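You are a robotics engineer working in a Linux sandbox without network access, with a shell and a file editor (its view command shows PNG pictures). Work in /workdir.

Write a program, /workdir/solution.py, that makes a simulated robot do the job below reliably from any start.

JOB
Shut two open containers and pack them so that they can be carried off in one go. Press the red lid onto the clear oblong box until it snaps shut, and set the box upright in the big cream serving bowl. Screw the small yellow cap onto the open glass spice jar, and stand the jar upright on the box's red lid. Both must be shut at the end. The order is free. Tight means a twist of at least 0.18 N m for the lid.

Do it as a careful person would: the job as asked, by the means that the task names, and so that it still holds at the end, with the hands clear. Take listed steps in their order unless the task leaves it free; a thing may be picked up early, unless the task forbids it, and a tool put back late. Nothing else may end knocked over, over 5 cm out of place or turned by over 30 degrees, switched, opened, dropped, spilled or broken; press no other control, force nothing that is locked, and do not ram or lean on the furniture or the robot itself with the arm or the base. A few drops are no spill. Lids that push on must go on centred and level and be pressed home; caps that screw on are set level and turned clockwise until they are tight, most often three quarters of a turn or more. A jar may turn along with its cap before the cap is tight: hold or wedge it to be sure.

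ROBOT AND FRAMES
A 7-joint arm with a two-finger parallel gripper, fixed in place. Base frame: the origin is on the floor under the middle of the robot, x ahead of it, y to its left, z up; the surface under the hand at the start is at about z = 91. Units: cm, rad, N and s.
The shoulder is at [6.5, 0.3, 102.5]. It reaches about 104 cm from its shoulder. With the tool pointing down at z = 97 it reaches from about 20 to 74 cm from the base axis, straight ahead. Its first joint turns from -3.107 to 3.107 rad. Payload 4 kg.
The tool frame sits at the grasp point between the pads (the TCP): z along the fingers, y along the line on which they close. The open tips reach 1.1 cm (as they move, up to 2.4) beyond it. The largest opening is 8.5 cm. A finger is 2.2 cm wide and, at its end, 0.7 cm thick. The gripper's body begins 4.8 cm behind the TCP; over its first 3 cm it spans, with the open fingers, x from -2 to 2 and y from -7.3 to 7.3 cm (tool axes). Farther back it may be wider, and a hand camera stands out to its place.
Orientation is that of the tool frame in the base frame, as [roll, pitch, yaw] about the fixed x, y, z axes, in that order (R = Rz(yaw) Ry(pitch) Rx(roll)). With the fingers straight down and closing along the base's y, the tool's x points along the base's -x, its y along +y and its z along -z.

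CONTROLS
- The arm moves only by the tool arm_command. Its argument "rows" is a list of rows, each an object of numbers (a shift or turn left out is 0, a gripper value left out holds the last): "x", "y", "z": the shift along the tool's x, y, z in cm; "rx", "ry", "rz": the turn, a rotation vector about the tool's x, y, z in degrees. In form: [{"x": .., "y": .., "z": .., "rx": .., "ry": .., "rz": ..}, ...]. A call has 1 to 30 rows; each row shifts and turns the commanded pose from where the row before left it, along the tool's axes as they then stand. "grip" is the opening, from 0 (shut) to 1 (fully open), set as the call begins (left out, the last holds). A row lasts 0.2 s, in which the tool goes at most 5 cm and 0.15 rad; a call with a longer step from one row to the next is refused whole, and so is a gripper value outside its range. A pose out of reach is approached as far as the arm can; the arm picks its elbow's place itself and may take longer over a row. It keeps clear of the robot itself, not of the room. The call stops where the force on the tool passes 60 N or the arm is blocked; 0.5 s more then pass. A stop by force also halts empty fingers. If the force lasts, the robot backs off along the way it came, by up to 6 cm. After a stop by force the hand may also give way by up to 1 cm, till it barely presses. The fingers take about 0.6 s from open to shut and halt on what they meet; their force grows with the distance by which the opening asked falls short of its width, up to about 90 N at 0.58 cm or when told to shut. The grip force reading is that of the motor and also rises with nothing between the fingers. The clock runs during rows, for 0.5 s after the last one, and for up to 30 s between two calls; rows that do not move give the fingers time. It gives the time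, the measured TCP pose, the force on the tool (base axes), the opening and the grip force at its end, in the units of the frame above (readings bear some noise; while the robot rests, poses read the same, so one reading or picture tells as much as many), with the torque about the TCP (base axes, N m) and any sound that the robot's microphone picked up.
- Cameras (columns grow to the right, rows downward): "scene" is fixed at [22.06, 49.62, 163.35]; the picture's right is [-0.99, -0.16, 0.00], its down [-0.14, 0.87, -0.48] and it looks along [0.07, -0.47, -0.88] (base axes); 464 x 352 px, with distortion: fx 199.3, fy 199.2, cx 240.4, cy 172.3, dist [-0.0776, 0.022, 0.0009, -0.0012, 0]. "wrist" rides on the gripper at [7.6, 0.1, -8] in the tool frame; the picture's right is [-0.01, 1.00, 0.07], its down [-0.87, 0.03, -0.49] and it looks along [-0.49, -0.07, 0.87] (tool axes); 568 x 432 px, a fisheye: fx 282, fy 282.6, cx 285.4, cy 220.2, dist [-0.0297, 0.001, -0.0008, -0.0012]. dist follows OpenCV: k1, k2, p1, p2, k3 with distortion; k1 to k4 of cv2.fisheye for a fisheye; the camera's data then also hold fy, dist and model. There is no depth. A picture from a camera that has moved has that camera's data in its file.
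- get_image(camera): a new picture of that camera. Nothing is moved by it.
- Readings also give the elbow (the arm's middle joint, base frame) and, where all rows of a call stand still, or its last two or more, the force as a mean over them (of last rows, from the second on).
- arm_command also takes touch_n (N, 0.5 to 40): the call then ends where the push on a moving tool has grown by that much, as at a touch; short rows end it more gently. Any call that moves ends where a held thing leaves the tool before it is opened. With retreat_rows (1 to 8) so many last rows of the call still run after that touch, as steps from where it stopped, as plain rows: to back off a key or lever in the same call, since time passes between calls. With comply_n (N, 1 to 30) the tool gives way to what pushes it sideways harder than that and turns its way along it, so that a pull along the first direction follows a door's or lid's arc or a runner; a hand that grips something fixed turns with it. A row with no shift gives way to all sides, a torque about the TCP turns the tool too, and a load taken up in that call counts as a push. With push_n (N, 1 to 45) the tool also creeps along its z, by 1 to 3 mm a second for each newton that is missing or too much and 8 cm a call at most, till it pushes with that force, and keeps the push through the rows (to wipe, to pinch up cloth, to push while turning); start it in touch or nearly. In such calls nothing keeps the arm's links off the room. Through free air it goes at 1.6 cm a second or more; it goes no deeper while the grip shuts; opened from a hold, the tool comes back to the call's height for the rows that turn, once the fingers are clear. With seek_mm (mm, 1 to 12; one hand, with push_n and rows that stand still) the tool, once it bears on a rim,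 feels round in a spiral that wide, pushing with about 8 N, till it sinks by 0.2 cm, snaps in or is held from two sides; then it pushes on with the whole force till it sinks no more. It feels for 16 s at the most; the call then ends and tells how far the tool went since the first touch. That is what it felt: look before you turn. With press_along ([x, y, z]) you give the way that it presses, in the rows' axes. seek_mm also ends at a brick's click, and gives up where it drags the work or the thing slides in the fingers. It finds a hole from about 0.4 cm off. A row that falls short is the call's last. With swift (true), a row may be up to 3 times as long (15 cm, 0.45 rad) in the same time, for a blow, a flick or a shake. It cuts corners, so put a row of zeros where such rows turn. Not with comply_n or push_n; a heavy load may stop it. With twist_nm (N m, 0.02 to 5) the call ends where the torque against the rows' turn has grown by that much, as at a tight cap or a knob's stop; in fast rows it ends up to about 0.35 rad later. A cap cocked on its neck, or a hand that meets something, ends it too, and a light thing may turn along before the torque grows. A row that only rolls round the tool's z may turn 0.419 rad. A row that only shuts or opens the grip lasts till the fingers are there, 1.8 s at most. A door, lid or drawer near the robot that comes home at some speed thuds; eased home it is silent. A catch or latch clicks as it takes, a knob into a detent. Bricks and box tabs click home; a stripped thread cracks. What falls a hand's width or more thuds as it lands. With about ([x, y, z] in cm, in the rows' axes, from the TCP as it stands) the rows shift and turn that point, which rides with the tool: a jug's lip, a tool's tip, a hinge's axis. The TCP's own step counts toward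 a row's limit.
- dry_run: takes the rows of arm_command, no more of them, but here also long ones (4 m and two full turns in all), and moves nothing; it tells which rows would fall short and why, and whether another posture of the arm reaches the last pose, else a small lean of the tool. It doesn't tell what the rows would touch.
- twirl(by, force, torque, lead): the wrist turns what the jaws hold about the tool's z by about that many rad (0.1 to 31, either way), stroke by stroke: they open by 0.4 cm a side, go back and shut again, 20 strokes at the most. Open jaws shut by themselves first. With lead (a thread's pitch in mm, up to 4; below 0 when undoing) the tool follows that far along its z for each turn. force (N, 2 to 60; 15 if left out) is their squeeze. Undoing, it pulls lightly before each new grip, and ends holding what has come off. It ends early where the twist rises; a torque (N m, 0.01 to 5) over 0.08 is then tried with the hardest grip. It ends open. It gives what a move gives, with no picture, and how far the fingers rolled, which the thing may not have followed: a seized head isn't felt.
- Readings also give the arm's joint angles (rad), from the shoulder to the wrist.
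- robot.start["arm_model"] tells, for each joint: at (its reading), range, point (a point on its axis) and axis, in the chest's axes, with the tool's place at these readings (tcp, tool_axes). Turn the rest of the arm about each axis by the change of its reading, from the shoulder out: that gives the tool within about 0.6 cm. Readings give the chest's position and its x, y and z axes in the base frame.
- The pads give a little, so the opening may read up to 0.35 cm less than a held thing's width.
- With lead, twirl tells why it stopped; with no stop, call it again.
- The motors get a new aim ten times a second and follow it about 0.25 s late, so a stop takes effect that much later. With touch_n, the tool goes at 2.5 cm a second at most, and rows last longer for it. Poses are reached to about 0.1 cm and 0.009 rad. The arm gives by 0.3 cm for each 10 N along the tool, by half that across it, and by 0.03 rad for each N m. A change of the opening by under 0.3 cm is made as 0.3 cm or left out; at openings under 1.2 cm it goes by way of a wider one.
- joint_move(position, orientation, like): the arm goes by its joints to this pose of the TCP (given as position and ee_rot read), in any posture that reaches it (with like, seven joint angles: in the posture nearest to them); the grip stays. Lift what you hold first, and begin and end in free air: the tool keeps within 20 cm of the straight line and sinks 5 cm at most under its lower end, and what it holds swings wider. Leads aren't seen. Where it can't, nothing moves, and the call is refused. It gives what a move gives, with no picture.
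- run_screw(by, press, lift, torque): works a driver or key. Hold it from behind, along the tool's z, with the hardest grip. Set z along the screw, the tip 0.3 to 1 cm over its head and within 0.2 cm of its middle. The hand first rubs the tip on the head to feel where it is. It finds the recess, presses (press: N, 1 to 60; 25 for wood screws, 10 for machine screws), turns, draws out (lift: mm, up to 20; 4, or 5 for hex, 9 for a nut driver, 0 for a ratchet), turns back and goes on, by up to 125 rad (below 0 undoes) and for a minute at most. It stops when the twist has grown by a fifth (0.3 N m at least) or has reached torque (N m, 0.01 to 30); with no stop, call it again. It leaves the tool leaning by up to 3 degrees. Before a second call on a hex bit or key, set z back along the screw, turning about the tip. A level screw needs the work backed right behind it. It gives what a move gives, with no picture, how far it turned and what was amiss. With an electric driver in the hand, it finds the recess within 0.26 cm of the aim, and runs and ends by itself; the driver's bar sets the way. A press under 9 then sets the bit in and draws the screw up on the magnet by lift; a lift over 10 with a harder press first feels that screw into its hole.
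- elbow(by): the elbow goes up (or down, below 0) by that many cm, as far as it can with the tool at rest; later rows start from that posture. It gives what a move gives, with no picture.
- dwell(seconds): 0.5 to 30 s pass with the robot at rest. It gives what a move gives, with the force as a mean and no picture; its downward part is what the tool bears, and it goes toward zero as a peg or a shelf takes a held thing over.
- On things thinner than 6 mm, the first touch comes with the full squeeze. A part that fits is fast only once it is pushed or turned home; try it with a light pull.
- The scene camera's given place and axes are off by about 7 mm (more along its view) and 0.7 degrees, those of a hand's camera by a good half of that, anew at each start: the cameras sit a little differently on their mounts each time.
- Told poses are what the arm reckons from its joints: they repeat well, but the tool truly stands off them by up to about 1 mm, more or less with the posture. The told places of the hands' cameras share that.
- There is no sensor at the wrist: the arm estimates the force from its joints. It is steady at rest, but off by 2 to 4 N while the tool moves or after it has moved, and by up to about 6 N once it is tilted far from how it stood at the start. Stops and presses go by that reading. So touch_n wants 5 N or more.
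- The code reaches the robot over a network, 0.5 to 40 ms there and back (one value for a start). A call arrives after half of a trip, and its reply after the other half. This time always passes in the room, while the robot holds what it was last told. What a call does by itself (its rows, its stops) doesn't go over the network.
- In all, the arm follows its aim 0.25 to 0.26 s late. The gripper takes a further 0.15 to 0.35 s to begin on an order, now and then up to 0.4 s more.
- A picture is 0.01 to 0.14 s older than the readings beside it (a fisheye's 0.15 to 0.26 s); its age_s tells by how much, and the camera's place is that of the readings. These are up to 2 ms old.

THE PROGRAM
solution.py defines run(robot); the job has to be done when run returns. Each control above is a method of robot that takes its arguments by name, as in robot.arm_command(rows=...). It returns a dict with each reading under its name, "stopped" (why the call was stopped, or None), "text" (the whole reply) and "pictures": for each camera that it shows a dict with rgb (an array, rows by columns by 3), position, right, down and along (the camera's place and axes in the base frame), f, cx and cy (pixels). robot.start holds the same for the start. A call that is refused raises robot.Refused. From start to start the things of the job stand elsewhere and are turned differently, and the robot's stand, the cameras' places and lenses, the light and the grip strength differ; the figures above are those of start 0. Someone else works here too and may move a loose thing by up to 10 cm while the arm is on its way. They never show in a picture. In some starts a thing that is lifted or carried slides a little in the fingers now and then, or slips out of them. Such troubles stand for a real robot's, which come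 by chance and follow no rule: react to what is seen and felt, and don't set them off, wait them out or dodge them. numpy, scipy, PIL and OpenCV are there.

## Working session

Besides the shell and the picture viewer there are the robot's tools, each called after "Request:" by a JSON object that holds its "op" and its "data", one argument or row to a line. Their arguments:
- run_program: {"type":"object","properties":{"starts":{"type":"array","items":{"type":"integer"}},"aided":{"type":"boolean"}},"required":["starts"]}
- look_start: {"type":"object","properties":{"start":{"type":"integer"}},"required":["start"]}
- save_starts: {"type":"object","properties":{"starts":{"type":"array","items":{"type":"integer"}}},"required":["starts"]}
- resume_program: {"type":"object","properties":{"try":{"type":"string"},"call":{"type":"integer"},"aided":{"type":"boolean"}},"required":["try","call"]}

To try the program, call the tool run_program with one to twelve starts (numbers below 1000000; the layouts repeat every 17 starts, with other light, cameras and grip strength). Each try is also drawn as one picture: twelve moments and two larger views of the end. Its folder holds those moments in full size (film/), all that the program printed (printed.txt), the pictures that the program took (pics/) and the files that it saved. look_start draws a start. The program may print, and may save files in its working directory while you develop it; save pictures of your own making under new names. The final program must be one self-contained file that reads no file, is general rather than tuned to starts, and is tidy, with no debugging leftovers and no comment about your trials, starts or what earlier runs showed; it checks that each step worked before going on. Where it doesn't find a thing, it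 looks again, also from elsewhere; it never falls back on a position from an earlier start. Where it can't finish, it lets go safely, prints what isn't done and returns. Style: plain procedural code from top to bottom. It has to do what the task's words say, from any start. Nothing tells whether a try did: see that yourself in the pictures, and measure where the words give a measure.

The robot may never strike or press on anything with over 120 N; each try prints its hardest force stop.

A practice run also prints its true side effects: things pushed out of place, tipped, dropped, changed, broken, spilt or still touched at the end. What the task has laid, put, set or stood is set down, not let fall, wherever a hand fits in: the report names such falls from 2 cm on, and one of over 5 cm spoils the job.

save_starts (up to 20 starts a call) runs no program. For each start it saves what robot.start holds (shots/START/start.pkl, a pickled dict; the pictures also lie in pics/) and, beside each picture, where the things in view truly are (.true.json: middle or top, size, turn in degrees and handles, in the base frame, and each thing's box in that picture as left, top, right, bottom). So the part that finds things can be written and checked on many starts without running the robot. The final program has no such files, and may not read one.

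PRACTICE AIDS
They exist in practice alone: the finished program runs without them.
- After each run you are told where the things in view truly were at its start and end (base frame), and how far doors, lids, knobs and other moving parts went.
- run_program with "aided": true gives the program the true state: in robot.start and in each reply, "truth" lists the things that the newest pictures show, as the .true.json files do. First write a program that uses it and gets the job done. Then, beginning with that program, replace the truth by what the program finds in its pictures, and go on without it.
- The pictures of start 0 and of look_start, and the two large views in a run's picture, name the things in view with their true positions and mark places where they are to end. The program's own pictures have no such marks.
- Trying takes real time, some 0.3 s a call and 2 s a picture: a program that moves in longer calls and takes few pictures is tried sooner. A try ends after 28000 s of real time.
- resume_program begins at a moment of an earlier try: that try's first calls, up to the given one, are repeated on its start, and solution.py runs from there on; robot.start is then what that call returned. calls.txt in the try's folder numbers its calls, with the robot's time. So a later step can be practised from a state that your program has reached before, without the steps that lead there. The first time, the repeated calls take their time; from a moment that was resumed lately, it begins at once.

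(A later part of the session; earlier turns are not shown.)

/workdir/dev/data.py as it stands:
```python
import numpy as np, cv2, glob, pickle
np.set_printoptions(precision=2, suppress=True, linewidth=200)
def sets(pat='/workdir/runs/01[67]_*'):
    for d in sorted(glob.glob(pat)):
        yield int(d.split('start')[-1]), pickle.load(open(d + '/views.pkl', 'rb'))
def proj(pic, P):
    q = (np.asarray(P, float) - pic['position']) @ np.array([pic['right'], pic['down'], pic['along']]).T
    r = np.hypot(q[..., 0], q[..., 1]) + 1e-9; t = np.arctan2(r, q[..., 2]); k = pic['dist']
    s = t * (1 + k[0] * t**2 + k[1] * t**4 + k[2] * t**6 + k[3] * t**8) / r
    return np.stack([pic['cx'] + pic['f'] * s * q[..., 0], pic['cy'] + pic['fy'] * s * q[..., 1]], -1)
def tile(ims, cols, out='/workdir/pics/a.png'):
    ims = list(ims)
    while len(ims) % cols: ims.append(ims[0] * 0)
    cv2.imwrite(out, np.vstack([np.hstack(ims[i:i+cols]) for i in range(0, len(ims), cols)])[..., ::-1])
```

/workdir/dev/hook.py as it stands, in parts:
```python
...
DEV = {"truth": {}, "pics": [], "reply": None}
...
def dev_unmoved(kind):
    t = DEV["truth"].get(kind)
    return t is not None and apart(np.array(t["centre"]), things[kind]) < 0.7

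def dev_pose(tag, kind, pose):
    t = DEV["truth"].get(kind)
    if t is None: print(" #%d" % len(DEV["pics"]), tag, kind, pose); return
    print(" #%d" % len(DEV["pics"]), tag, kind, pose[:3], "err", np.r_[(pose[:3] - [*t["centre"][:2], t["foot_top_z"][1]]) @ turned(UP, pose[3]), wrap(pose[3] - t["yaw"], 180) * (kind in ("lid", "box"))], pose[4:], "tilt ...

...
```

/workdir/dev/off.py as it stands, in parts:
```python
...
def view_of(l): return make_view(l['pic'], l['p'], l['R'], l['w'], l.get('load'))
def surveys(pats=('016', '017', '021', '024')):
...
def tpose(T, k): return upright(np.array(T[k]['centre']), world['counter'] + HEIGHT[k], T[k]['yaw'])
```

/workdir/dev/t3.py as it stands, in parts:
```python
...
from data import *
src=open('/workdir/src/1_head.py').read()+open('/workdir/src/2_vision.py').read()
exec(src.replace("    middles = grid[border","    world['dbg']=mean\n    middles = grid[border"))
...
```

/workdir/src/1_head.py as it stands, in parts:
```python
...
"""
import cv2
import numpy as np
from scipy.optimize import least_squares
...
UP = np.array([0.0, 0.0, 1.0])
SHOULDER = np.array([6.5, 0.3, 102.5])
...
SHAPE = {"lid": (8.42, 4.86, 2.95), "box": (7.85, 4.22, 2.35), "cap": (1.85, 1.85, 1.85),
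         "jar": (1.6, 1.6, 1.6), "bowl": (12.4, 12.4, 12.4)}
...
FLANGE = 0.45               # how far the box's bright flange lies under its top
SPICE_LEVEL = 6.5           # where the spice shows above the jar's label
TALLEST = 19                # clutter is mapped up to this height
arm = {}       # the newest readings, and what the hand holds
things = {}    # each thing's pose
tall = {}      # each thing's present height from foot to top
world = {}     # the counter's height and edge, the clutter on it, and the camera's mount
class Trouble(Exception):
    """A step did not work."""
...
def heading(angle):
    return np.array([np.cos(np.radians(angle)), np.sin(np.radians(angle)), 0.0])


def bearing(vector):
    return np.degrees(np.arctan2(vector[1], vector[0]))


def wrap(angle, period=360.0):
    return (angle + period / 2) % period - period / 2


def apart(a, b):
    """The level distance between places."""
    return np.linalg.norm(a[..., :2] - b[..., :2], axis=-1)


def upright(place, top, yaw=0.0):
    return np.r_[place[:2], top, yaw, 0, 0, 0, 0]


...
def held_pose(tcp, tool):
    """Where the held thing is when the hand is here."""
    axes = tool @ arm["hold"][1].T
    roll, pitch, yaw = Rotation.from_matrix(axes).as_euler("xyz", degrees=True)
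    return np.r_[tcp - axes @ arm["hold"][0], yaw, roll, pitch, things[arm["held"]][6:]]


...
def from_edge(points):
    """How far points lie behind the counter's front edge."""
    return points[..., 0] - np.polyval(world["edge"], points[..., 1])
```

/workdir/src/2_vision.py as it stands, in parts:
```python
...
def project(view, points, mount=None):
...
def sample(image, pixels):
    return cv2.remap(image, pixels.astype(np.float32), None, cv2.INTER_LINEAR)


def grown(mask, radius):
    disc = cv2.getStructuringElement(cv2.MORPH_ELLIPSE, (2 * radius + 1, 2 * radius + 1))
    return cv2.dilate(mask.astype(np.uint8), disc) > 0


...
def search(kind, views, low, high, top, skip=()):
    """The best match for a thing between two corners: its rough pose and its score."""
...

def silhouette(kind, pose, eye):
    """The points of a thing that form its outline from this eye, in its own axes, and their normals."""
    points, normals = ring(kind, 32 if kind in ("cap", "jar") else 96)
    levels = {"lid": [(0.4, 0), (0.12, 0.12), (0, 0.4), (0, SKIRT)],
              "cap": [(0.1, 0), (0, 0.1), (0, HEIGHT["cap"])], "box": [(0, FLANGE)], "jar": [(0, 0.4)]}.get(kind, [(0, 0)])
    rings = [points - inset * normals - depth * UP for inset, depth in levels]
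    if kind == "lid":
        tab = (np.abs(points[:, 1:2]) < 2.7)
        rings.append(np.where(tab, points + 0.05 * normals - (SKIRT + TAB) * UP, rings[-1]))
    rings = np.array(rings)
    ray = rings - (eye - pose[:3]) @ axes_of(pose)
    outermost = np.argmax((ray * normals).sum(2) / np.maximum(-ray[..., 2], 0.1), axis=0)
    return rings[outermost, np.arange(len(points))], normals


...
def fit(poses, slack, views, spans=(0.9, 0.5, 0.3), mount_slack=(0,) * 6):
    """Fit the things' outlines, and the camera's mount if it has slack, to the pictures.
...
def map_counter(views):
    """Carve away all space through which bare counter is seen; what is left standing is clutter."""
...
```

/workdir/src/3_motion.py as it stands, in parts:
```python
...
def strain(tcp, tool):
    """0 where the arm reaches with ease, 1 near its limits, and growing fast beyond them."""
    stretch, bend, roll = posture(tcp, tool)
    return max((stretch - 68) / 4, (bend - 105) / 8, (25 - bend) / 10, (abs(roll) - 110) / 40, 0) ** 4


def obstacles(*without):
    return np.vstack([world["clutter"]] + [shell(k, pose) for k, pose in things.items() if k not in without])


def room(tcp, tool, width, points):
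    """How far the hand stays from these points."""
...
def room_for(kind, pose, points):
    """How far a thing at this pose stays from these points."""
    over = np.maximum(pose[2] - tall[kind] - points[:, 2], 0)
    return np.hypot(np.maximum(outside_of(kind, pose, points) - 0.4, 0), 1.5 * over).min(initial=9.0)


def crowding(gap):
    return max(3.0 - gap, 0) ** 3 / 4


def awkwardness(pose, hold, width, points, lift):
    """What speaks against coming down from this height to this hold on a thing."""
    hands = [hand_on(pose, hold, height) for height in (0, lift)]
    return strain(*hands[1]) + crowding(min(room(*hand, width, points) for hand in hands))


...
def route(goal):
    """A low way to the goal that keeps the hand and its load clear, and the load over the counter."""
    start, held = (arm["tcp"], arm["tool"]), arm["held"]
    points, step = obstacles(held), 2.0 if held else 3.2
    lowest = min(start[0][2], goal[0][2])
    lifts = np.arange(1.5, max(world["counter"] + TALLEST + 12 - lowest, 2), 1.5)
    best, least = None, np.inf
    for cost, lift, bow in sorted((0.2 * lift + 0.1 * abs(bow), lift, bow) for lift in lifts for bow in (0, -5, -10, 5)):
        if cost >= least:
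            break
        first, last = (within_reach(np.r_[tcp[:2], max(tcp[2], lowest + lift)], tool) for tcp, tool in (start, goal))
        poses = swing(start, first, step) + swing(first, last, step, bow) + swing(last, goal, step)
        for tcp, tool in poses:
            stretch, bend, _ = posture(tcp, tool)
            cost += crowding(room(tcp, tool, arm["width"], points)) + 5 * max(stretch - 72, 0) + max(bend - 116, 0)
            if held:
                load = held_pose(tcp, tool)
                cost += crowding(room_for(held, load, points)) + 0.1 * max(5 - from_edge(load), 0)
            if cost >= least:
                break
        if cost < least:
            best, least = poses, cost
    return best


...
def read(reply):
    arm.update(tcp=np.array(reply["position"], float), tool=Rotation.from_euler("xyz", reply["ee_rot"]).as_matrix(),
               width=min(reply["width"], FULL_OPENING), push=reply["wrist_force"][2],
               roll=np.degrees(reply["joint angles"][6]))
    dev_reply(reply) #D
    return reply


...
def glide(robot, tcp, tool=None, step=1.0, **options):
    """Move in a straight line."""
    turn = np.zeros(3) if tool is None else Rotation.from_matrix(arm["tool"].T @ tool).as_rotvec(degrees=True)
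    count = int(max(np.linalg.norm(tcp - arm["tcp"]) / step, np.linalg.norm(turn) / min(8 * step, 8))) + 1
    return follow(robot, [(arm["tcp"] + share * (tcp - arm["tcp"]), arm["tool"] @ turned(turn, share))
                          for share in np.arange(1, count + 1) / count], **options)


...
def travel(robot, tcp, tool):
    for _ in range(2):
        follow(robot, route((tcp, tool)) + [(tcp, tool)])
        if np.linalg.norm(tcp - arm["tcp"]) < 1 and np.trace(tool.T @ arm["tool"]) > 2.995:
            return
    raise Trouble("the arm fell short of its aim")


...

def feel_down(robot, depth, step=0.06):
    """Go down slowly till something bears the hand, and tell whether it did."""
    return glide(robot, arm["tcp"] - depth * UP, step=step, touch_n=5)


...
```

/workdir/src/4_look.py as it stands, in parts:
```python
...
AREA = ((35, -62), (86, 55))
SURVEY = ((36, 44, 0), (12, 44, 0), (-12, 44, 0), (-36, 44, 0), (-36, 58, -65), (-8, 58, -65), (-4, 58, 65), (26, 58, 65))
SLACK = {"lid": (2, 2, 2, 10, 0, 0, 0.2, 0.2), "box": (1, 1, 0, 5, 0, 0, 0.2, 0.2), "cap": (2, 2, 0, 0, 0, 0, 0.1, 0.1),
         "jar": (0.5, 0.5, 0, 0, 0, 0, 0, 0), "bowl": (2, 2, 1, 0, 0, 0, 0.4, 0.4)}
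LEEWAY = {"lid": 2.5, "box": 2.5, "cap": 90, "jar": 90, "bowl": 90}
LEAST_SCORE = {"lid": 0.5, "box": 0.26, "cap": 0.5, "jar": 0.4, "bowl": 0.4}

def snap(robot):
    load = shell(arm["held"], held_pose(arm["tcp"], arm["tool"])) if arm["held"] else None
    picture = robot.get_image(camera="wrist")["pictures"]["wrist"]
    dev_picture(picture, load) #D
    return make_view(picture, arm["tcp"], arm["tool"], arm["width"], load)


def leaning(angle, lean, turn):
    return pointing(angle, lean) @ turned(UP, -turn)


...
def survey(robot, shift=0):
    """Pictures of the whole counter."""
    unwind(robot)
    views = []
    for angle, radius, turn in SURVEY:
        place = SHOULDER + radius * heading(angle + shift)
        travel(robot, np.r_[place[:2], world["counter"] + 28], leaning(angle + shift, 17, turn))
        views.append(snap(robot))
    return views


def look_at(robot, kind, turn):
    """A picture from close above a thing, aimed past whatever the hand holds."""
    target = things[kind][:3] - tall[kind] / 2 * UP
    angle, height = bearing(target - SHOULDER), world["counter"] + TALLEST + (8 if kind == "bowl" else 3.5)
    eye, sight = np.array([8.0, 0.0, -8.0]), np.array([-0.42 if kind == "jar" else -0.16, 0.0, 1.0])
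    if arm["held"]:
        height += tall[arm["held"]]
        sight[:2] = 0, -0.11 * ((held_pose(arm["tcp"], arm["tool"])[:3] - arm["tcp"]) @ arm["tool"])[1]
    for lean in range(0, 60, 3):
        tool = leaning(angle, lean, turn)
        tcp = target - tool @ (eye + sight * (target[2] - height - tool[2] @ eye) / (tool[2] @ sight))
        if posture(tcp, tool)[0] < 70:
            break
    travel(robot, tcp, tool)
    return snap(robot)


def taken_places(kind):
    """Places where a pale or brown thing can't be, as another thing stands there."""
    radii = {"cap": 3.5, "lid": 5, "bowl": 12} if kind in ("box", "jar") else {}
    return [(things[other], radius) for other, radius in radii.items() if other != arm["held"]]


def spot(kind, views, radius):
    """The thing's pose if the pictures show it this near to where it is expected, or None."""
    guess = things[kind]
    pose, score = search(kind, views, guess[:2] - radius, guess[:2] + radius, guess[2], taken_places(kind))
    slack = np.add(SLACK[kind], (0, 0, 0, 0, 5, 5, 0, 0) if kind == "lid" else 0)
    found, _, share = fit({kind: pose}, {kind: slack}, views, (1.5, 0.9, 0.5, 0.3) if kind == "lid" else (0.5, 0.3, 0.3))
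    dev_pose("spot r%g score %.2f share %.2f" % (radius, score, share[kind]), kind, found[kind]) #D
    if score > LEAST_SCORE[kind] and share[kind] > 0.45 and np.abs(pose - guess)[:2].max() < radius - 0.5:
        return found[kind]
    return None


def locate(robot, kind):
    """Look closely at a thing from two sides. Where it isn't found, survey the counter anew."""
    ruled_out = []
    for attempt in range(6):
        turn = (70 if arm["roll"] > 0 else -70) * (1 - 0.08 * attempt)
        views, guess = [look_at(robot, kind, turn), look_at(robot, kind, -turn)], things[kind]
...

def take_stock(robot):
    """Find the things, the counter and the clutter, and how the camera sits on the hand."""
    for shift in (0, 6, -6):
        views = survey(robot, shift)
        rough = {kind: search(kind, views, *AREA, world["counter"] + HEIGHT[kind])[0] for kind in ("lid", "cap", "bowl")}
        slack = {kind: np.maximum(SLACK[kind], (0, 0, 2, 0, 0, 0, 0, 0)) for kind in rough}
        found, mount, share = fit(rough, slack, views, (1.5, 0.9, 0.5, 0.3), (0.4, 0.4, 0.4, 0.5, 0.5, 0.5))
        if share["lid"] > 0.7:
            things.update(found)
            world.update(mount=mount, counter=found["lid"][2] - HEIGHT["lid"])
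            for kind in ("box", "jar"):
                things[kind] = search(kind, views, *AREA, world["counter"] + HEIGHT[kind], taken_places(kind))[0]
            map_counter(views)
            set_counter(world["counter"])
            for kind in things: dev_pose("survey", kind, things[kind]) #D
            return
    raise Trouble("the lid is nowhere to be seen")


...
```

View /workdir/pics/a.png

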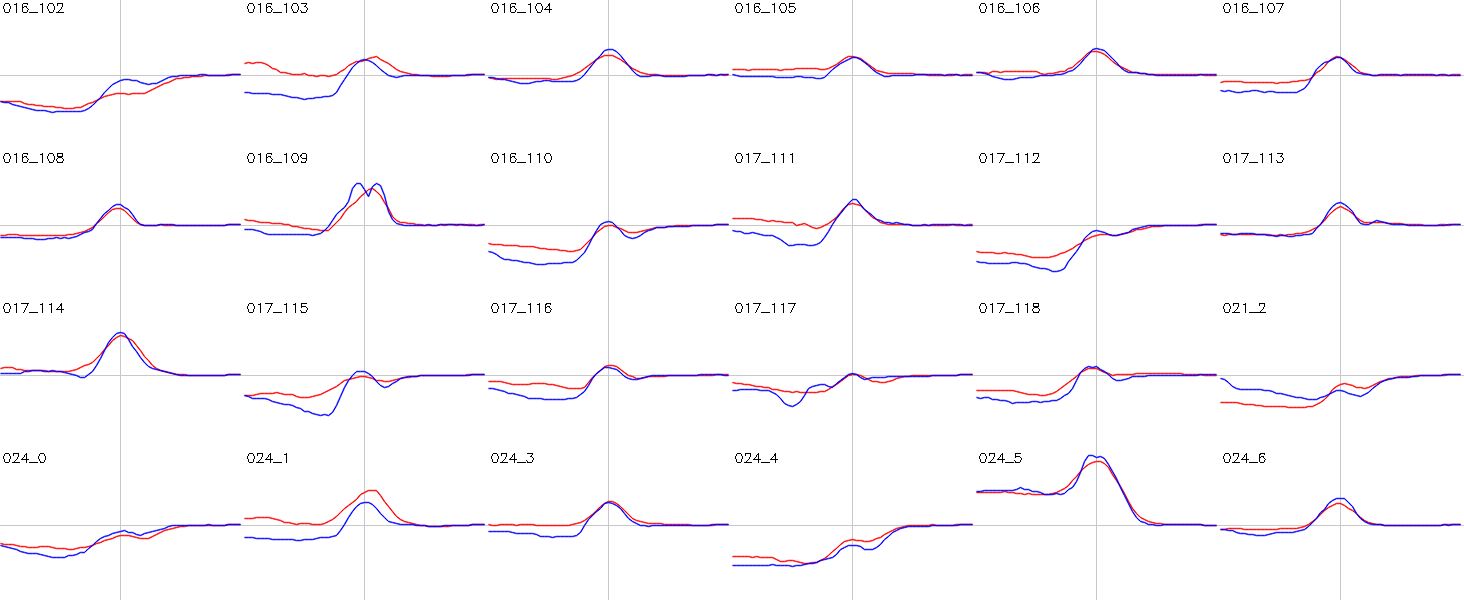

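```bash
cd /workdir && cat > dev/t6.py <<'EOF'
exec(open('/workdir/dev/off.py').read())
old_evidence, old_stencils = evidence, stencils
P = {}
def evidence(kind, view, pixels, cell):
    if kind != 'box' or not P: return old_evidence(kind, view, pixels, cell)
    weight = sample(view["open"], pixels) * sample((~grown(view["red"] > 0.4, 6)).astype(np.float32), pixels)
    grey = cv2.GaussianBlur(sample(view["grey"], pixels), (0, 0), P['blur'])
    gx, gy = cv2.Sobel(grey, -1, 1, 0), cv2.Sobel(grey, -1, 0, 1)
    edges = np.dstack([gx * gx - gy * gy, 2 * gx * gy, gy * gy - gx * gx]) / (gx * gx + gy * gy + P['eps'])[..., None]
    return cv2.GaussianBlur(edges, (0, 0), P['post']), weight
for name, L, V, T in surveys():
    b = tpose(T, 'box'); out = []
    for p in ({}, dict(blur=0.8, eps=0.005, post=1.2), dict(blur=0.8, eps=0.02, post=1.2)):
        P.clear(); P.update(p)
        skip = taken_places('box')
        t, ts = search('box', V, b[:2] - 2, b[:2] + 2, b[2], skip)
        f, fs = search('box', V, *AREA, b[2], skip + [(b, 5)])
        out.append("%.2f/%.2f e%.1f %2.0f (%3.0f,%3.0f)" % (ts, fs, apart(t, b), wrap(t[3] - b[3], 180), *f[:2]))
    print(name, *out, sep=" | ")
EOF
time python dev/t6.py
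```

```text
016_102 | 0.37/0.36 e0.9  0 ( 81,-40) | 0.47/0.29 e0.3  0 ( 85,-59) | 0.46/0.29 e0.2  0 ( 85,-59)
016_103 | 0.73/0.29 e0.2  0 ( 68,-53) | 0.52/0.25 e0.0  0 ( 69,-52) | 0.48/0.26 e0.2  0 ( 69,-53)
016_104 | 0.60/0.32 e0.2 -1 ( 78,-61) | 0.47/0.30 e0.2 -1 ( 78,-62) | 0.44/0.31 e0.3 -1 ( 78,-62)
016_105 | 0.53/0.25 e0.2 -1 ( 61, 24) | 0.50/0.32 e0.2 -1 ( 80,-35) | 0.48/0.33 e0.2 -1 ( 80,-34)
016_106 | 0.57/0.24 e0.0 -1 ( 73, 49) | 0.47/0.29 e0.3  2 ( 73,-45) | 0.44/0.27 e0.3  2 ( 69,-46)
016_107 | 0.61/0.28 e0.0  1 ( 73,-39) | 0.56/0.25 e0.4  1 ( 75,-61) | 0.53/0.26 e0.4  1 ( 75,-62)
016_108 | 0.59/0.29 e0.0  0 ( 76,-59) | 0.52/0.25 e0.2  0 ( 69, 46) | 0.49/0.25 e0.2  0 ( 69, 46)
016_109 | 0.63/0.33 e0.0 -1 ( 81,-61) | 0.45/0.30 e0.2 -1 ( 81,-61) | 0.44/0.31 e0.2 -1 ( 81,-62)
016_110 | 0.51/0.26 e0.0  1 ( 41, -5) | 0.50/0.25 e0.0 -2 ( 76, 13) | 0.48/0.26 e0.0 -2 ( 76, 14)
017_111 | 0.62/0.29 e0.0  0 ( 85,-35) | 0.49/0.32 e0.3  0 ( 62,-62) | 0.49/0.32 e0.4  0 ( 61,-62)
017_112 | 0.28/0.28 e0.0 -1 ( 86,-37) | 0.49/0.26 e0.0 -1 ( 77, 51) | 0.47/0.25 e0.0 -1 ( 76, 51)
017_113 | 0.62/0.26 e0.0  1 ( 86,-41) | 0.48/0.24 e0.2 -2 ( 84,-41) | 0.46/0.25 e0.2 -2 ( 84,-41)
017_114 | 0.69/0.24 e0.2  1 ( 74,-54) | 0.56/0.25 e0.3 -2 ( 78, 54) | 0.56/0.25 e0.3 -2 ( 78, 54)
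017_115 | 0.47/0.26 e0.0 -2 ( 78,-59) | 0.44/0.23 e0.2 -2 ( 78,-59) | 0.42/0.25 e0.2 -2 ( 78,-59)
017_116 | 0.50/0.26 e0.0 -1 ( 77, 45) | 0.45/0.27 e0.0 -1 ( 69,-56) | 0.43/0.29 e0.2 -1 ( 69,-56)
017_117 | 0.42/0.26 e0.0 -1 ( 51, 27) | 0.48/0.24 e0.3 -1 ( 69,-45) | 0.47/0.23 e0.3 -1 ( 39, -2)
017_118 | 0.40/0.26 e0.2  1 ( 40, -4) | 0.51/0.29 e0.4  1 ( 83,-57) | 0.49/0.28 e0.4  1 ( 70,-42)
021_2 | 0.40/0.26 e0.0 -1 ( 78,-61) | 0.43/0.25 e0.2 -1 ( 66, 51) | 0.42/0.26 e0.2 -1 ( 66, 51)
024_0 | 0.40/0.36 e0.8  0 ( 80,-40) | 0.46/0.29 e0.3  0 ( 85,-60) | 0.44/0.29 e0.3  0 ( 85,-60)
024_1 | 0.75/0.30 e0.2  0 ( 70,-57) | 0.58/0.28 e0.2  0 ( 70,-57) | 0.57/0.29 e0.2  0 ( 70,-57)
024_3 | 0.64/0.28 e0.0 -1 ( 83, 46) | 0.46/0.30 e0.2 -1 ( 78,-59) | 0.43/0.30 e0.2 -1 ( 80,-35)
024_4 | 0.17/0.24 e0.9 -1 ( 44, 24) | 0.49/0.30 e0.3 -1 ( 72,-44) | 0.48/0.29 e0.3 -1 ( 72,-44)
024_5 | 0.72/0.29 e0.3  1 ( 71, 54) | 0.61/0.27 e0.2 -2 ( 76,-62) | 0.62/0.28 e0.2 -2 ( 76,-62)
024_6 | 0.63/0.30 e0.0  0 ( 76,-58) | 0.53/0.25 e0.2  0 ( 76,-58) | 0.51/0.26 e0.4  0 ( 76,-59)
real	5m20.064s
user	5m20.745s
sys	0m0.588s
```

```bash
cd /workdir && python - <<'EOF'
s = open('src/2_vision.py').read()
a, b = s.index("def evidence("), s.index("def silhouette(")
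new = '''def evidence(kind, view, grid, cell):
    """What speaks for a thing on a level grid, the lie of edges and its colour, and how much each cell counts."""
    pixels = project(view, grid)
    weight, colour = sample(view["open"], pixels), np.zeros(grid.shape[:2])
    if kind == "lid":
        return np.clip((sample(view["red"], pixels) - 0.25) / 0.2, 0, 1)[..., None], weight
    if kind == "cap":
        return np.clip((sample(view["yellow"], pixels) - 0.45) / 0.25, 0, 1)[..., None], weight
    if kind == "jar":
        yellow, warm = (sample(view[hue], project(view, grid - SPICE * UP)) for hue in ("yellow", "warm"))
        colour = np.clip((yellow - 0.08) / 0.15, 0, 1) * (warm > 0) * (warm < yellow + 0.12)
    weight *= sample((~grown(view["red"] > 0.4, 6)).astype(np.float32), pixels)
    grey = cv2.GaussianBlur(sample(view["grey"], pixels), (0, 0), 0.8)
    gx, gy = cv2.Sobel(grey, -1, 1, 0), cv2.Sobel(grey, -1, 0, 1)
    edges = np.dstack([gx * gx - gy * gy, 2 * gx * gy]) / (gx * gx + gy * gy + 0.005)[..., None]
    return np.dstack([cv2.GaussianBlur(edges, (0, 0), 0.24 / cell), colour]), weight


def stencils(kind, yaw, cell):
    """The patterns that a thing's parts leave in its evidence; a perfect match scores 1."""
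    a, b, r = SHAPE[kind]
    reach = int((np.hypot(a - r, b - r) + r + 2.6) / cell)
    x, y = np.meshgrid(*[np.arange(-reach, reach + 1) * cell] * 2)
    c, s, _ = heading(yaw)
    x, y = c * x + s * y, c * y - s * x
    u, v = np.abs(x) - (a - r), np.abs(y) - (b - r)
    outside = np.hypot(np.maximum(u, 0), np.maximum(v, 0)) + np.minimum(np.maximum(u, v), 0) - r
    inner, outer = outside < 0, (outside > 1.2) & (outside < 2.4)
    patch = (inner / inner.sum() - outer / outer.sum())[..., None]
    if kind in ("lid", "cap"):
        return [patch]
    ny, nx = np.gradient(outside, cell)
    band = np.exp(-0.5 * (outside / (0.6 * cell)) ** 2)
    sides = [band * ((u > v) == end) * ((x if end else y) * sign > 0) for end in (0, 1) for sign in (1, -1)]
    rims = [np.dstack([nx * nx - ny * ny, 2 * nx * ny, 0 * x]) * (side / side.sum())[..., None]
            for side in (sides if kind == "box" else [band])]
    return rims + [patch * (0, 0, 1)] * (kind == "jar")


def search(kind, views, low, high, top, skip=()):
    """The best match for a thing between two corners: its rough pose and its score."""
    cell = {"lid": 0.4, "bowl": 0.4}.get(kind, 0.2)
    level = top - {"lid": 0.7, "cap": 0.6, "bowl": 0}.get(kind, FLANGE)
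    border = len(stencils(kind, 0, cell)[0]) // 2
    xs, ys = (np.arange(low[i] - border * cell, high[i] + border * cell, cell) for i in (0, 1))
    grid = np.dstack(np.meshgrid(xs, ys, [level]))
    total, count = 0, 0
    for view in views:
        found, weight = evidence(kind, view, grid, cell)
        ray = view["eye"] - grid
        weight = weight * (ray[..., 2] / np.linalg.norm(ray, axis=2)) ** 2
        total, count = total + found * weight[..., None], count + weight[..., None]
    mean = (total / np.maximum(count, 0.3)).astype(np.float32)
    if kind == "box":
        mean /= np.sqrt(cv2.GaussianBlur((mean ** 2).sum(2), (0, 0), 1.5 / cell))[..., None] * 2 + 0.2
    middles = grid[border:-border, border:-border]
    allowed = np.ones(middles.shape[:2], bool)
    for place, radius in skip:
        allowed &= apart(middles, place) > radius
    best, pose = -np.inf, None
    for yaw in np.arange(0, 180, {"box": 3, "lid": 5}.get(kind, 180)):
        parts = [cv2.matchTemplate(mean, part.astype(np.float32), cv2.TM_CCORR) for part in stencils(kind, yaw, cell)]
        score = np.prod(np.maximum(parts, 0.01), axis=0) ** (1 / len(parts))
        score[~allowed] = -1
        at = np.unravel_index(np.argmax(score), score.shape)
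        if score[at] > best:
            best, pose = float(score[at]), upright(middles[at], top, yaw)
    return pose, best


'''
s = s[:a] + new + s[b:]
open('src/2_vision.py', 'w').write(s)
s = open('src/1_head.py').read()
s = s.replace("SPICE_LEVEL = 6.5           # where the spice shows above the jar's label", "SPICE = 3.0                 # how far under the jar's lip the spice shows")
open('src/1_head.py', 'w').write(s)
EOF
cat > dev/t6.py <<'EOF'
exec(open('/workdir/dev/off.py').read())
for name, L, V, T in surveys(sys.argv[1:]):
    out = []
    for k, sl in (('box', slice(10, 12)), ('jar', slice(12, 14)), ('bowl', slice(16, 18))):
        b = tpose(T, k); skip = taken_places(k)
        t, ts = search(k, V, b[:2] - 2, b[:2] + 2, b[2], skip)
        f, fs = search(k, V, *AREA, b[2], skip + [(b, 5)])
        o = "%s %.2f/%.2f e%.1f (%3.0f,%3.0f)" % (k, ts, fs, apart(t, b), *f[:2])
        if name < '018':
            C = [view_of(l) for l in L[sl]]
            t, ts = search(k, C, b[:2] - 2, b[:2] + 2, b[2], skip)
            f, fs = search(k, C, b[:2] - 13, b[:2] + 13, b[2], skip + [(b, 4)])
            sh = [fit({k: p}, {k: SLACK[k]}, C, (0.7, 0.5, 0.3))[2][k] for p in (t, f)]
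            o += " close %.2f/%.2f e%.1f sh %.2f/%.2f" % (ts, fs, apart(t, b), *sh)
        out.append(o)
    print(name, *out, sep=" | ", flush=True)
EOF
export OMP_NUM_THREADS=1 OPENBLAS_NUM_THREADS=1; (python dev/t6.py 016 021 024_start[01] > /tmp/o1 &  python dev/t6.py 017 024_start[3-6] > /tmp/o2; wait); cat /tmp/o1 /tmp/o2
```

```text
016_102 | box 0.58/0.32 e0.3 ( 85,-59) close 0.51/0.18 e0.2 sh 0.99/0.23 | jar 0.61/0.44 e0.4 ( 77,-38) close 0.56/0.40 e0.2 sh 0.92/0.47 | bowl 0.83/0.27 e0.0 ( 75,-61) close 0.84/0.25 e0.0 sh 0.97/0.12
016_103 | box 0.58/0.27 e0.0 ( 35,-20) close 0.58/0.34 e0.2 sh 0.90/0.50 | jar 0.50/0.32 e0.3 ( 67,-51) close 0.40/0.15 e0.2 sh 0.84/0.59 | bowl 0.84/0.36 e0.0 ( 83,-29) close 0.83/0.32 e0.0 sh 0.95/0.07
016_104 | box 0.58/0.25 e0.2 ( 78,-46) close 0.57/0.31 e0.3 sh 0.96/0.46 | jar 0.57/0.44 e0.2 ( 73,-44) close 0.47/0.05 e0.3 sh 0.64/0.41 | bowl 0.82/0.28 e0.0 ( 86,-14) close 0.86/0.29 e0.4 sh 0.92/0.19
016_105 | box 0.63/0.40 e0.2 ( 80,-35) close 0.57/0.21 e0.2 sh 0.89/0.32 | jar 0.42/0.40 e0.3 ( 76,-36) close 0.42/0.06 e0.3 sh 0.78/0.06 | bowl 0.86/0.32 e0.0 ( 86, 45) close 0.87/0.32 e0.0 sh 0.93/0.13
016_106 | box 0.58/0.34 e0.3 ( 73,-45) close 0.57/0.19 e0.3 sh 0.97/0.18 | jar 0.47/0.26 e0.2 ( 70,-44) close 0.49/0.09 e0.2 sh 0.83/0.31 | bowl 0.88/0.33 e0.4 ( 84,-27) close 0.89/0.26 e0.4 sh 0.92/0.25
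016_107 | box 0.61/0.27 e0.4 ( 38, 18) close 0.55/0.20 e0.4 sh 0.97/0.32 | jar 0.59/0.25 e0.2 ( 66,-41) close 0.54/0.38 e0.2 sh 0.69/0.50 | bowl 0.84/0.37 e0.4 ( 84,-25) close 0.82/0.29 e0.4 sh 0.97/0.19
016_108 | box 0.64/0.30 e0.2 ( 41, -5) close 0.56/0.20 e0.2 sh 0.94/0.25 | jar 0.54/0.41 e0.0 ( 72,-51) close 0.46/0.19 e0.3 sh 0.73/0.31 | bowl 0.85/0.24 e0.6 ( 75,-44) close 0.84/0.35 e0.4 sh 0.95/0.16
016_109 | box 0.57/0.32 e0.2 ( 69,-41) close 0.54/0.25 e0.3 sh 0.70/0.47 | jar 0.42/0.23 e1.0 ( 65,-42) close 0.46/0.07 e0.4 sh 0.55/0.28 | bowl 0.82/0.31 e0.4 ( 84,-26) close 0.83/0.28 e0.0 sh 0.83/0.19
016_110 | box 0.56/0.28 e0.0 ( 76, 13) close 0.51/0.24 e0.2 sh 0.99/0.29 | jar 0.47/0.28 e0.4 ( 66,-45) close 0.50/0.07 e0.3 sh 0.77/0.76 | bowl 0.80/0.38 e0.0 ( 86,-27) close 0.80/0.34 e0.0 sh 0.95/0.15
021_2 | box 0.55/0.23 e0.2 ( 86,-12) | jar 0.64/0.45 e0.2 ( 73,-44) | bowl 0.85/0.29 e0.0 ( 84,-20)
024_0 | box 0.57/0.32 e0.3 ( 85,-60) | jar 0.63/0.39 e0.4 ( 77,-38) | bowl 0.82/0.26 e0.0 ( 86,-14)
024_1 | box 0.64/0.25 e0.2 ( 85,-28) | jar 0.43/0.43 e2.2 ( 67,-51) | bowl 0.83/0.38 e0.0 ( 85,-29)
017_111 | box 0.62/0.28 e0.3 ( 35, 22) close 0.60/0.23 e0.4 sh 0.96/0.61 | jar 0.50/0.19 e0.2 ( 64,-56) close 0.43/0.40 e0.2 sh 0.59/0.50 | bowl 0.75/0.44 e0.4 ( 82,-32) close 0.82/0.25 e0.0 sh 0.93/0.27
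017_112 | box 0.61/0.26 e0.2 ( 36,-17) close 0.56/0.19 e0.2 sh 1.00/0.32 | jar 0.56/0.25 e0.2 ( 59,-52) close 0.57/0.22 e0.0 sh 0.73/0.75 | bowl 0.72/0.51 e0.0 ( 83,-34) close 0.75/0.38 e0.0 sh 0.93/0.17
017_113 | box 0.59/0.30 e0.2 ( 84,-41) close 0.57/0.24 e0.4 sh 1.00/0.27 | jar 0.55/0.43 e0.2 ( 80,-41) close 0.51/0.11 e0.3 sh 0.81/0.58 | bowl 0.88/0.23 e0.0 ( 75,-38) close 0.85/0.29 e0.0 sh 0.96/0.16
017_114 | box 0.66/0.27 e0.3 ( 71,-49) close 0.62/0.25 e0.4 sh 0.98/0.29 | jar 0.40/0.25 e0.6 ( 69,-47) close 0.46/0.05 e0.2 sh 0.83/0.36 | bowl 0.84/0.37 e0.0 ( 86,-33) close 0.86/0.22 e0.0 sh 0.94/0.15
017_115 | box 0.54/0.25 e0.2 ( 78,-58) close 0.52/0.24 e0.3 sh 1.00/0.28 | jar 0.62/0.38 e0.2 ( 74,-57) close 0.56/0.19 e0.0 sh 0.80/0.16 | bowl 0.77/0.28 e0.4 ( 86,-31) close 0.75/0.35 e0.0 sh 0.93/0.20
017_116 | box 0.57/0.31 e0.0 ( 78, 35) close 0.51/0.28 e0.3 sh 1.00/0.45 | jar 0.55/0.38 e0.2 ( 85,-40) close 0.57/0.60 e0.4 sh 0.86/0.56 | bowl 0.61/0.41 e0.0 ( 84,-32) close 0.79/0.26 e0.0 sh 0.99/0.13
017_117 | box 0.58/0.29 e0.3 ( 69,-45) close 0.51/0.29 e0.3 sh 0.62/0.29 | jar 0.44/0.20 e0.2 ( 64,-46) close 0.47/0.07 e0.2 sh 0.81/0.59 | bowl 0.82/0.33 e0.0 ( 85,-25) close 0.80/0.32 e0.4 sh 0.95/0.15
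017_118 | box 0.57/0.38 e0.4 ( 83,-57) close 0.55/0.20 e0.4 sh 1.00/0.12 | jar 0.55/0.20 e0.0 ( 70,-37) close 0.53/0.13 e0.4 sh 0.67/0.44 | bowl 0.81/0.28 e0.6 ( 85,-20) close 0.79/0.33 e0.4 sh 0.99/0.17
024_3 | box 0.59/0.35 e0.2 ( 80,-35) | jar 0.42/0.38 e0.2 ( 77,-40) | bowl 0.86/0.28 e0.0 ( 85, 35)
024_4 | box 0.61/0.36 e0.3 ( 72,-44) | jar 0.54/0.35 e0.2 ( 68,-48) | bowl 0.86/0.33 e0.4 ( 83,-26)
024_5 | box 0.67/0.25 e0.2 ( 60,-11) | jar 0.49/0.26 e0.4 ( 67,-41) | bowl 0.83/0.30 e0.0 ( 85,-25)
024_6 | box 0.66/0.27 e0.2 ( 41, -4) | jar 0.36/0.42 e0.0 ( 72,-51) | bowl 0.82/0.21 e0.4 ( 72, 40)
```

```bash
cd /workdir && cat > dev/t7.py <<'EOF'
exec(open('/workdir/dev/off.py').read())
ims = []
def patch(V, c):
    xs = np.arange(-5, 5, 0.1); row = []
    for lv in (9.6, 8.6, 6.6):
        grid = np.dstack(np.meshgrid(c[0] + xs, c[1] + xs, [world['counter'] + lv])); tot = cnt = 0
        for v in V:
            px = project(v, grid); ray = v['eye'] - grid; w = (sample(v['open'], px) * (ray[..., 2] / np.linalg.norm(ray, axis=2)) ** 2)[..., None]
            tot = tot + w * np.exp(sample(v['colour'], px)); cnt = cnt + w
        row.append((tot / np.maximum(cnt, 1e-3) - 8).clip(0, 255).astype(np.uint8))
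    return np.hstack(row)
F = {'016_103': (67, -51), '016_105': (76, -36), '016_109': (65, -42), '017_114': (69, -47), '024_1': (67, -51), '024_6': (72, -51), '017_116': (85, -40), '024_3': (77, -40)}
for name, L, V, T in surveys([n.replace('_', '_start') for n in F]):
    ims.append(np.hstack([patch(V, T['jar']['centre']), patch(V, F[name])]))
    if name == '017_116':
        b = tpose(T, 'jar'); C = [view_of(l) for l in L[12:14]]
        print(search('jar', C, b[:2] - 13, b[:2] + 13, b[2], taken_places('jar') + [(b, 4)]), b, {k: t['centre'] for k, t in T.items() if 'centre' in t and apart(np.array(t['centre']), b) < 22})
tile(ims, 2)
EOF
python dev/t7.py
```

```text
(array([ 57.2 , -13.  , 101.35,   0.  ,   0.  ,   0.  ,   0.  ,   0.  ]), 0.5962643623352051) [  67.2   -20.8   101.35 -180.      0.      0.      0.      0.  ] {'jar': [67.2, -20.8, 96.3], 'cap': [52.6, -13.9, 92.2], 'salt shaker': [69.2, -2.0, 95.7]}
```

View /workdir/pics/a.png

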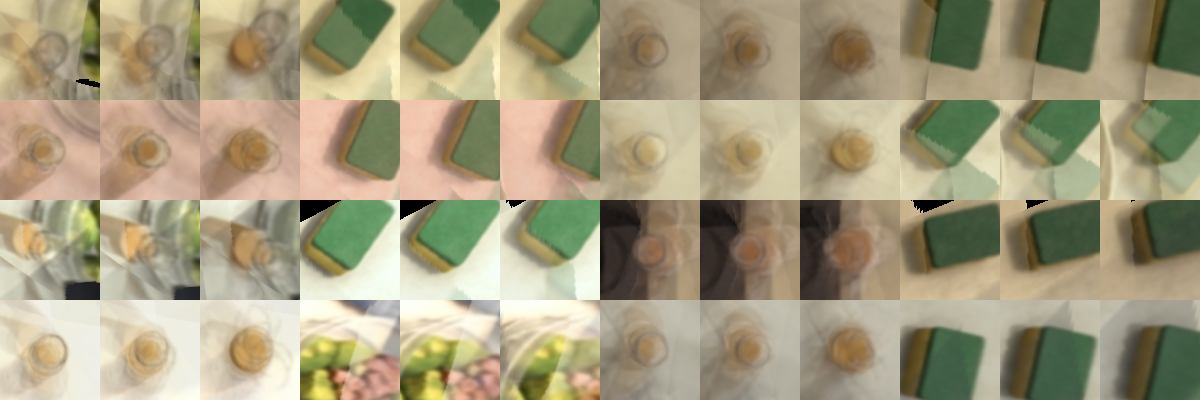

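```bash
cd /workdir && python - <<'EOF'
s = open('src/2_vision.py').read()
s = s.replace('''            for side in (sides if kind == "box" else [band])]
    return rims + [patch * (0, 0, 1)] * (kind == "jar")
''', '''            for side in ([band] if kind == "bowl" else sides)]
    return rims + [patch * (0, 0, 1)] * (4 if kind == "jar" else 0)
''')
s = s.replace('''        colour = np.clip((yellow - 0.08) / 0.15, 0, 1) * (warm > 0) * (warm < yellow + 0.12)
''', '''        rays = grid - SPICE * UP - view["eye"]
        past_cap = np.linalg.norm(np.cross(things["cap"][:3] - UP - view["eye"], rays), axis=2) / np.linalg.norm(rays, axis=2)
        colour = np.clip((yellow - 0.08) / 0.15, 0, 1) * (warm > 0) * (warm < yellow + 0.12) * (past_cap > 2.6)
''')
s = s.replace("np.maximum(count, 0.3)", "np.maximum(count, min(0.3 * len(views), 1))")
open('src/2_vision.py', 'w').write(s)
s = open('dev/t6.py').read()
s = s.replace("(('box', slice(10, 12)), ('jar', slice(12, 14)), ('bowl', slice(16, 18)))", "(('jar', slice(12, 14)),)")
open('dev/t6.py', 'w').write(s)
EOF
export OMP_NUM_THREADS=1 OPENBLAS_NUM_THREADS=1; (python dev/t6.py 016 021 024_start[01] > /tmp/o1 &  python dev/t6.py 017 024_start[3-6] > /tmp/o2; wait); cat /tmp/o1 /tmp/o2
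```

```text
016_102 | jar 0.61/0.24 e0.2 ( 64, 25) close 0.56/0.20 e0.2 sh 0.92/0.47
016_103 | jar 0.48/0.26 e0.2 ( 67,-51) close 0.39/0.13 e0.3 sh 0.81/0.47
016_104 | jar 0.56/0.23 e0.3 ( 73,-44) close 0.47/0.05 e0.3 sh 0.64/0.41
016_105 | jar 0.40/0.16 e0.2 ( 75,-36) close 0.41/0.06 e0.3 sh 0.78/0.31
016_106 | jar 0.45/0.17 e0.3 ( 69,-49) close 0.48/0.07 e0.2 sh 0.83/0.31
016_107 | jar 0.59/0.21 e0.2 ( 66,-41) close 0.52/0.07 e0.3 sh 0.69/0.56
016_108 | jar 0.51/0.24 e0.2 ( 72,-51) close 0.44/0.06 e0.3 sh 0.73/0.50
016_109 | jar 0.41/0.19 e0.8 ( 66,-41) close 0.46/0.06 e0.4 sh 0.55/0.28
016_110 | jar 0.47/0.25 e0.4 ( 66,-45) close 0.49/0.07 e0.2 sh 0.77/0.76
021_2 | jar 0.62/0.24 e0.2 ( 73,-44)
024_0 | jar 0.63/0.19 e0.4 ( 64, 24)
024_1 | jar 0.27/0.27 e2.2 ( 67,-51)
017_111 | jar 0.49/0.13 e0.3 ( 64,-56) close 0.43/0.07 e0.2 sh 0.59/0.50
017_112 | jar 0.55/0.19 e0.2 ( 59,-52) close 0.57/0.16 e0.0 sh 0.73/0.66
017_113 | jar 0.54/0.17 e0.2 ( 80,-42) close 0.50/0.10 e0.3 sh 0.81/0.58
017_114 | jar 0.40/0.20 e0.6 ( 69,-47) close 0.46/0.05 e0.2 sh 0.80/0.34
017_115 | jar 0.61/0.15 e0.2 ( 74,-53) close 0.54/0.05 e0.0 sh 0.80/0.75
017_116 | jar 0.55/0.20 e0.4 ( 67,-50) close 0.57/0.08 e0.4 sh 0.86/0.38
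017_117 | jar 0.40/0.20 e0.3 ( 64,-46) close 0.45/0.07 e0.0 sh 0.81/0.59
017_118 | jar 0.53/0.18 e0.0 ( 70,-37) close 0.53/0.12 e0.4 sh 0.67/0.66
024_3 | jar 0.41/0.19 e0.2 ( 75,-36)
024_4 | jar 0.50/0.21 e0.3 ( 68,-48)
024_5 | jar 0.48/0.24 e0.4 ( 67,-41)
024_6 | jar 0.35/0.22 e0.0 ( 72,-51)
```

```bash
cd /workdir && grep -h "stroke\|cap touch\|cap over" runs/021_start2/printed.txt | cut -c1-220; python - <<'EOF'
s = open('src/4_look.py').read()
s = s.replace('''SURVEY = ((36, 44, 0), (12, 44, 0), (-12, 44, 0), (-36, 44, 0), (-36, 58, -65), (-8, 58, -65), (-4, 58, 65), (26, 58, 65))
''', '''# The hand's bearing and distance from the shoulder, its lean and its turn for each picture of the counter.
SURVEY = ((36, 44, 17, 0), (12, 44, 17, 0), (-12, 44, 17, 0), (-36, 44, 17, 0), (-36, 58, 17, -65),
          (-8, 58, 17, -65), (-24, 68, 30, 0), (-2, 68, 30, 0), (-4, 58, 17, 65), (26, 58, 17, 65))
''')
s = s.replace('''{"lid": 0.5, "box": 0.26, "cap": 0.5, "jar": 0.4, "bowl": 0.4}''', '''{"lid": 0.4, "box": 0.4, "cap": 0.4, "jar": 0.28, "bowl": 0.55}
LEAST_SHARE = {"lid": 0.75, "box": 0.5, "cap": 0.75, "jar": 0.4, "bowl": 0.6}''')
s = s.replace('''    for angle, radius, turn in SURVEY:''', '''    for angle, radius, lean, turn in SURVEY:''').replace("leaning(angle + shift, 17, turn)", "leaning(angle + shift, lean, turn)")
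a, b = s.index("def look_at("), s.index("def take_stock(")
s = s[:a] + '''def look_at(robot, kind, turn):
    """A picture from close above a thing, aimed past whatever the hand holds."""
    target, points = things[kind][:3] - tall[kind] / 2 * UP, obstacles(arm["held"])
    angle, lowest = bearing(target - SHOULDER), max(world["counter"] + 22.5, things[kind][2] + 11 + SHAPE[kind][0] / 2)
    eye, sight = np.array([8.0, 0.0, -8.0]), np.array([-0.42 if kind == "jar" else -0.16, 0.0, 1.0])
    if arm["held"]:
        lowest += tall[arm["held"]]
        sight[:2] = 0, -0.11 * ((held_pose(arm["tcp"], arm["tool"])[:3] - arm["tcp"]) @ arm["tool"])[1]
    options = []
    for height, lean in product(lowest + np.arange(0, 12, 2), range(0, 60, 3)):
        tool = leaning(angle, lean, turn)
        tcp = target - tool @ (eye + sight * (target[2] - height - tool[2] @ eye) / (tool[2] @ sight))
        options.append((0.05 * height + 0.02 * lean + strain(tcp, tool) + crowded(tcp, tool, points), tcp, tool))
    travel(robot, *min(options, key=lambda option: option[0])[1:])
    return snap(robot)


def taken_places(kind):
    """Places where a pale or brown thing can't be, as another thing stands there."""
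    return [(things["bowl"], SHAPE["bowl"][0])] if kind in ("box", "jar") else []


def refine(kind, pose, views):
    """The thing's exact pose near this rough one, or None if its outline isn't there."""
    spans = (1.5, 0.9, 0.5, 0.3) if kind == "lid" else (0.7, 0.5, 0.3)
    found, _, share = fit({kind: pose}, {kind: SLACK[kind]}, views, spans)
    dev_pose("refine share %.2f" % share[kind], kind, found[kind]) #D
    return found[kind] if share[kind] > LEAST_SHARE[kind] else None


def spot(kind, views):
    """The thing's pose if the pictures show it anywhere near where it is expected, or None."""
    guess = things[kind]
    pose, score = search(kind, views, guess[:2] - 13, guess[:2] + 13, guess[2], taken_places(kind))
    print("   spot", kind, round(score, 2)) #D
    return refine(kind, pose, views) if score > LEAST_SCORE[kind] else None


def locate(robot, kind):
    """Look closely at a thing from two sides. Where it isn't found, survey the counter anew."""
    ruled_out = []
    for attempt in range(5):
        turn = (70 if arm["roll"] > 0 else -70) * (1 - 0.08 * attempt)
        guess, pose = things[kind], spot(kind, [look_at(robot, kind, turn), look_at(robot, kind, -turn)])
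        if pose is None:
            print("TROUBLE lost sight of", kind, DEV["truth"].get(kind)) #D
            if attempt: raise SystemExit #D
            views = survey(robot, 6 * (-1) ** attempt)
            things[kind] = search(kind, views, *AREA, world["counter"] + tall[kind], taken_places(kind) + ruled_out)[0]
            ruled_out.append((things[kind], 5))
            map_counter(views)
            continue
        things[kind] = pose
        if apart(pose, guess) < 4:
            return pose
    raise Trouble(f"the {kind} is nowhere to be seen")


def still_there(kind, view):
    """Whether this picture shows the thing where it was last seen."""
    known = things[kind]
    if kind == "jar":
        there = search(kind, [view], known[:2] - 0.6, known[:2] + 0.7, known[2])[1] > LEAST_SCORE[kind]
    else:
        pose = refine(kind, known, [view])
        there = pose is not None and apart(pose, known) < 0.6 and abs(wrap(pose[3] - known[3])) < 2.5
    if there != dev_unmoved(kind) and DEV["truth"] or not there: print("CHECK", there, kind, "truly unmoved" if dev_unmoved(kind) else "truly moved") #D
    return there


''' + s[b:]
s = s.replace('''LEEWAY = {"lid": 2.5, "box": 2.5, "cap": 90, "jar": 90, "bowl": 90}\n''', '')
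s = s.replace('''SLACK = {"lid": (2, 2, 2, 10, 0, 0, 0.2, 0.2),''', '''SLACK = {"lid": (2, 2, 2, 10, 5, 5, 0.2, 0.2),''')
s = s.replace('''        slack = {kind: np.maximum(SLACK[kind], (0, 0, 2, 0, 0, 0, 0, 0)) for kind in rough}''', '''        slack = {kind: (2, 2, 2, SLACK[kind][3], 0, 0, *SLACK[kind][6:]) for kind in rough}''')
s = s.replace('''            for kind in things: dev_pose("survey", kind, things[kind]) #D
''', '''            for kind in things: dev_pose("survey", kind, things[kind]) #D
            locate(robot, "jar")
            locate(robot, "box")
''')
open('src/4_look.py', 'w').write(s)

s = open('src/1_head.py').read()
s = s.replace("import cv2\n", "from itertools import product\n\nimport cv2\n")
open('src/1_head.py', 'w').write(s)

s = open('src/3_motion.py').read()
s = s.replace('''def awkwardness(''', '''def crowded(tcp, tool, points):
    """What speaks against the hand and its load being here, among these points."""
    cost = crowding(room(tcp, tool, arm["width"], points))
    if arm["held"]:
        load = held_pose(tcp, tool)
        cost += crowding(room_for(arm["held"], load, points)) + 0.1 * max(5 - from_edge(load), 0)
    return cost


def awkwardness(''')
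a, b = s.index("            cost += crowding(room(tcp, tool, arm[\"width\"], points)) + 5"), s.index("            if cost >= least:\n                break\n        if cost < least")
s = s[:a] + "            cost += crowded(tcp, tool, points) + 5 * max(stretch - 72, 0) + max(bend - 116, 0)\n" + s[b:]
s = s.replace('''def feel_down(robot, depth, step=0.06):
    """Go down slowly till something bears the hand, and tell whether it did."""
    return glide(robot, arm["tcp"] - depth * UP, step=step, touch_n=5)
''', '''def feel(robot, way, step=0.06):
    """Go this way slowly till something bears the hand, and tell whether it did."""
    return glide(robot, arm["tcp"] + way, step=step, touch_n=5)
''')
open('src/3_motion.py', 'w').write(s)
EOF
```

```text
  cap over jar t 299.4 [62.04 -6.06 12.88] F [0.3, -3.6, -1.5] Mz -0.06 w 3.88 q7 113 ('jar', [62.0, -6.1, 96.3], -80.0, 0) ('cap', [62.0, -6.0, 102.5], 11.0, 0) 
  cap touch t 307.9 [62.02 -6.15 11.42] F [-1.1, -3.8, -2.1] Mz -0.1 w 3.88 q7 113 ('jar', [62.0, -6.1, 96.3], -80.0, 0) ('cap', [62.0, -6.1, 101.0], 11.0, 0) stopped in row 7: the force on the tool changed by as much as
  stroke t 314.3 [62.02 -6.07 11.17] F [-2.1, -2.8, 8.6] Mz -0.1 w 3.88 q7 -96 ('jar', [62.0, -6.1, 96.3], -80.0, 0) ('cap', [62.0, -6.1, 100.8], 144.0, 0) 
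  stroke t 329.2 [62.14 -6.15 11.16] F [-2.0, -1.9, 11.1] Mz -0.1 w 3.92 q7 -96 ('jar', [62.2, -6.1, 96.3], 154.0, 0) ('cap', [62.2, -6.1, 100.7], -24.0, 0) 
  stroke t 351.7 [62.35 -6.3  11.19] F [-2.5, -1.9, 1.5] Mz -0.14 w 3.88 q7 33 ('jar', [62.5, -6.2, 96.3], 128.0, 0) ('cap', [62.5, -6.2, 100.7], -50.0, 0) stopped in row 14: the torque grew by the amount asked; the comm
```

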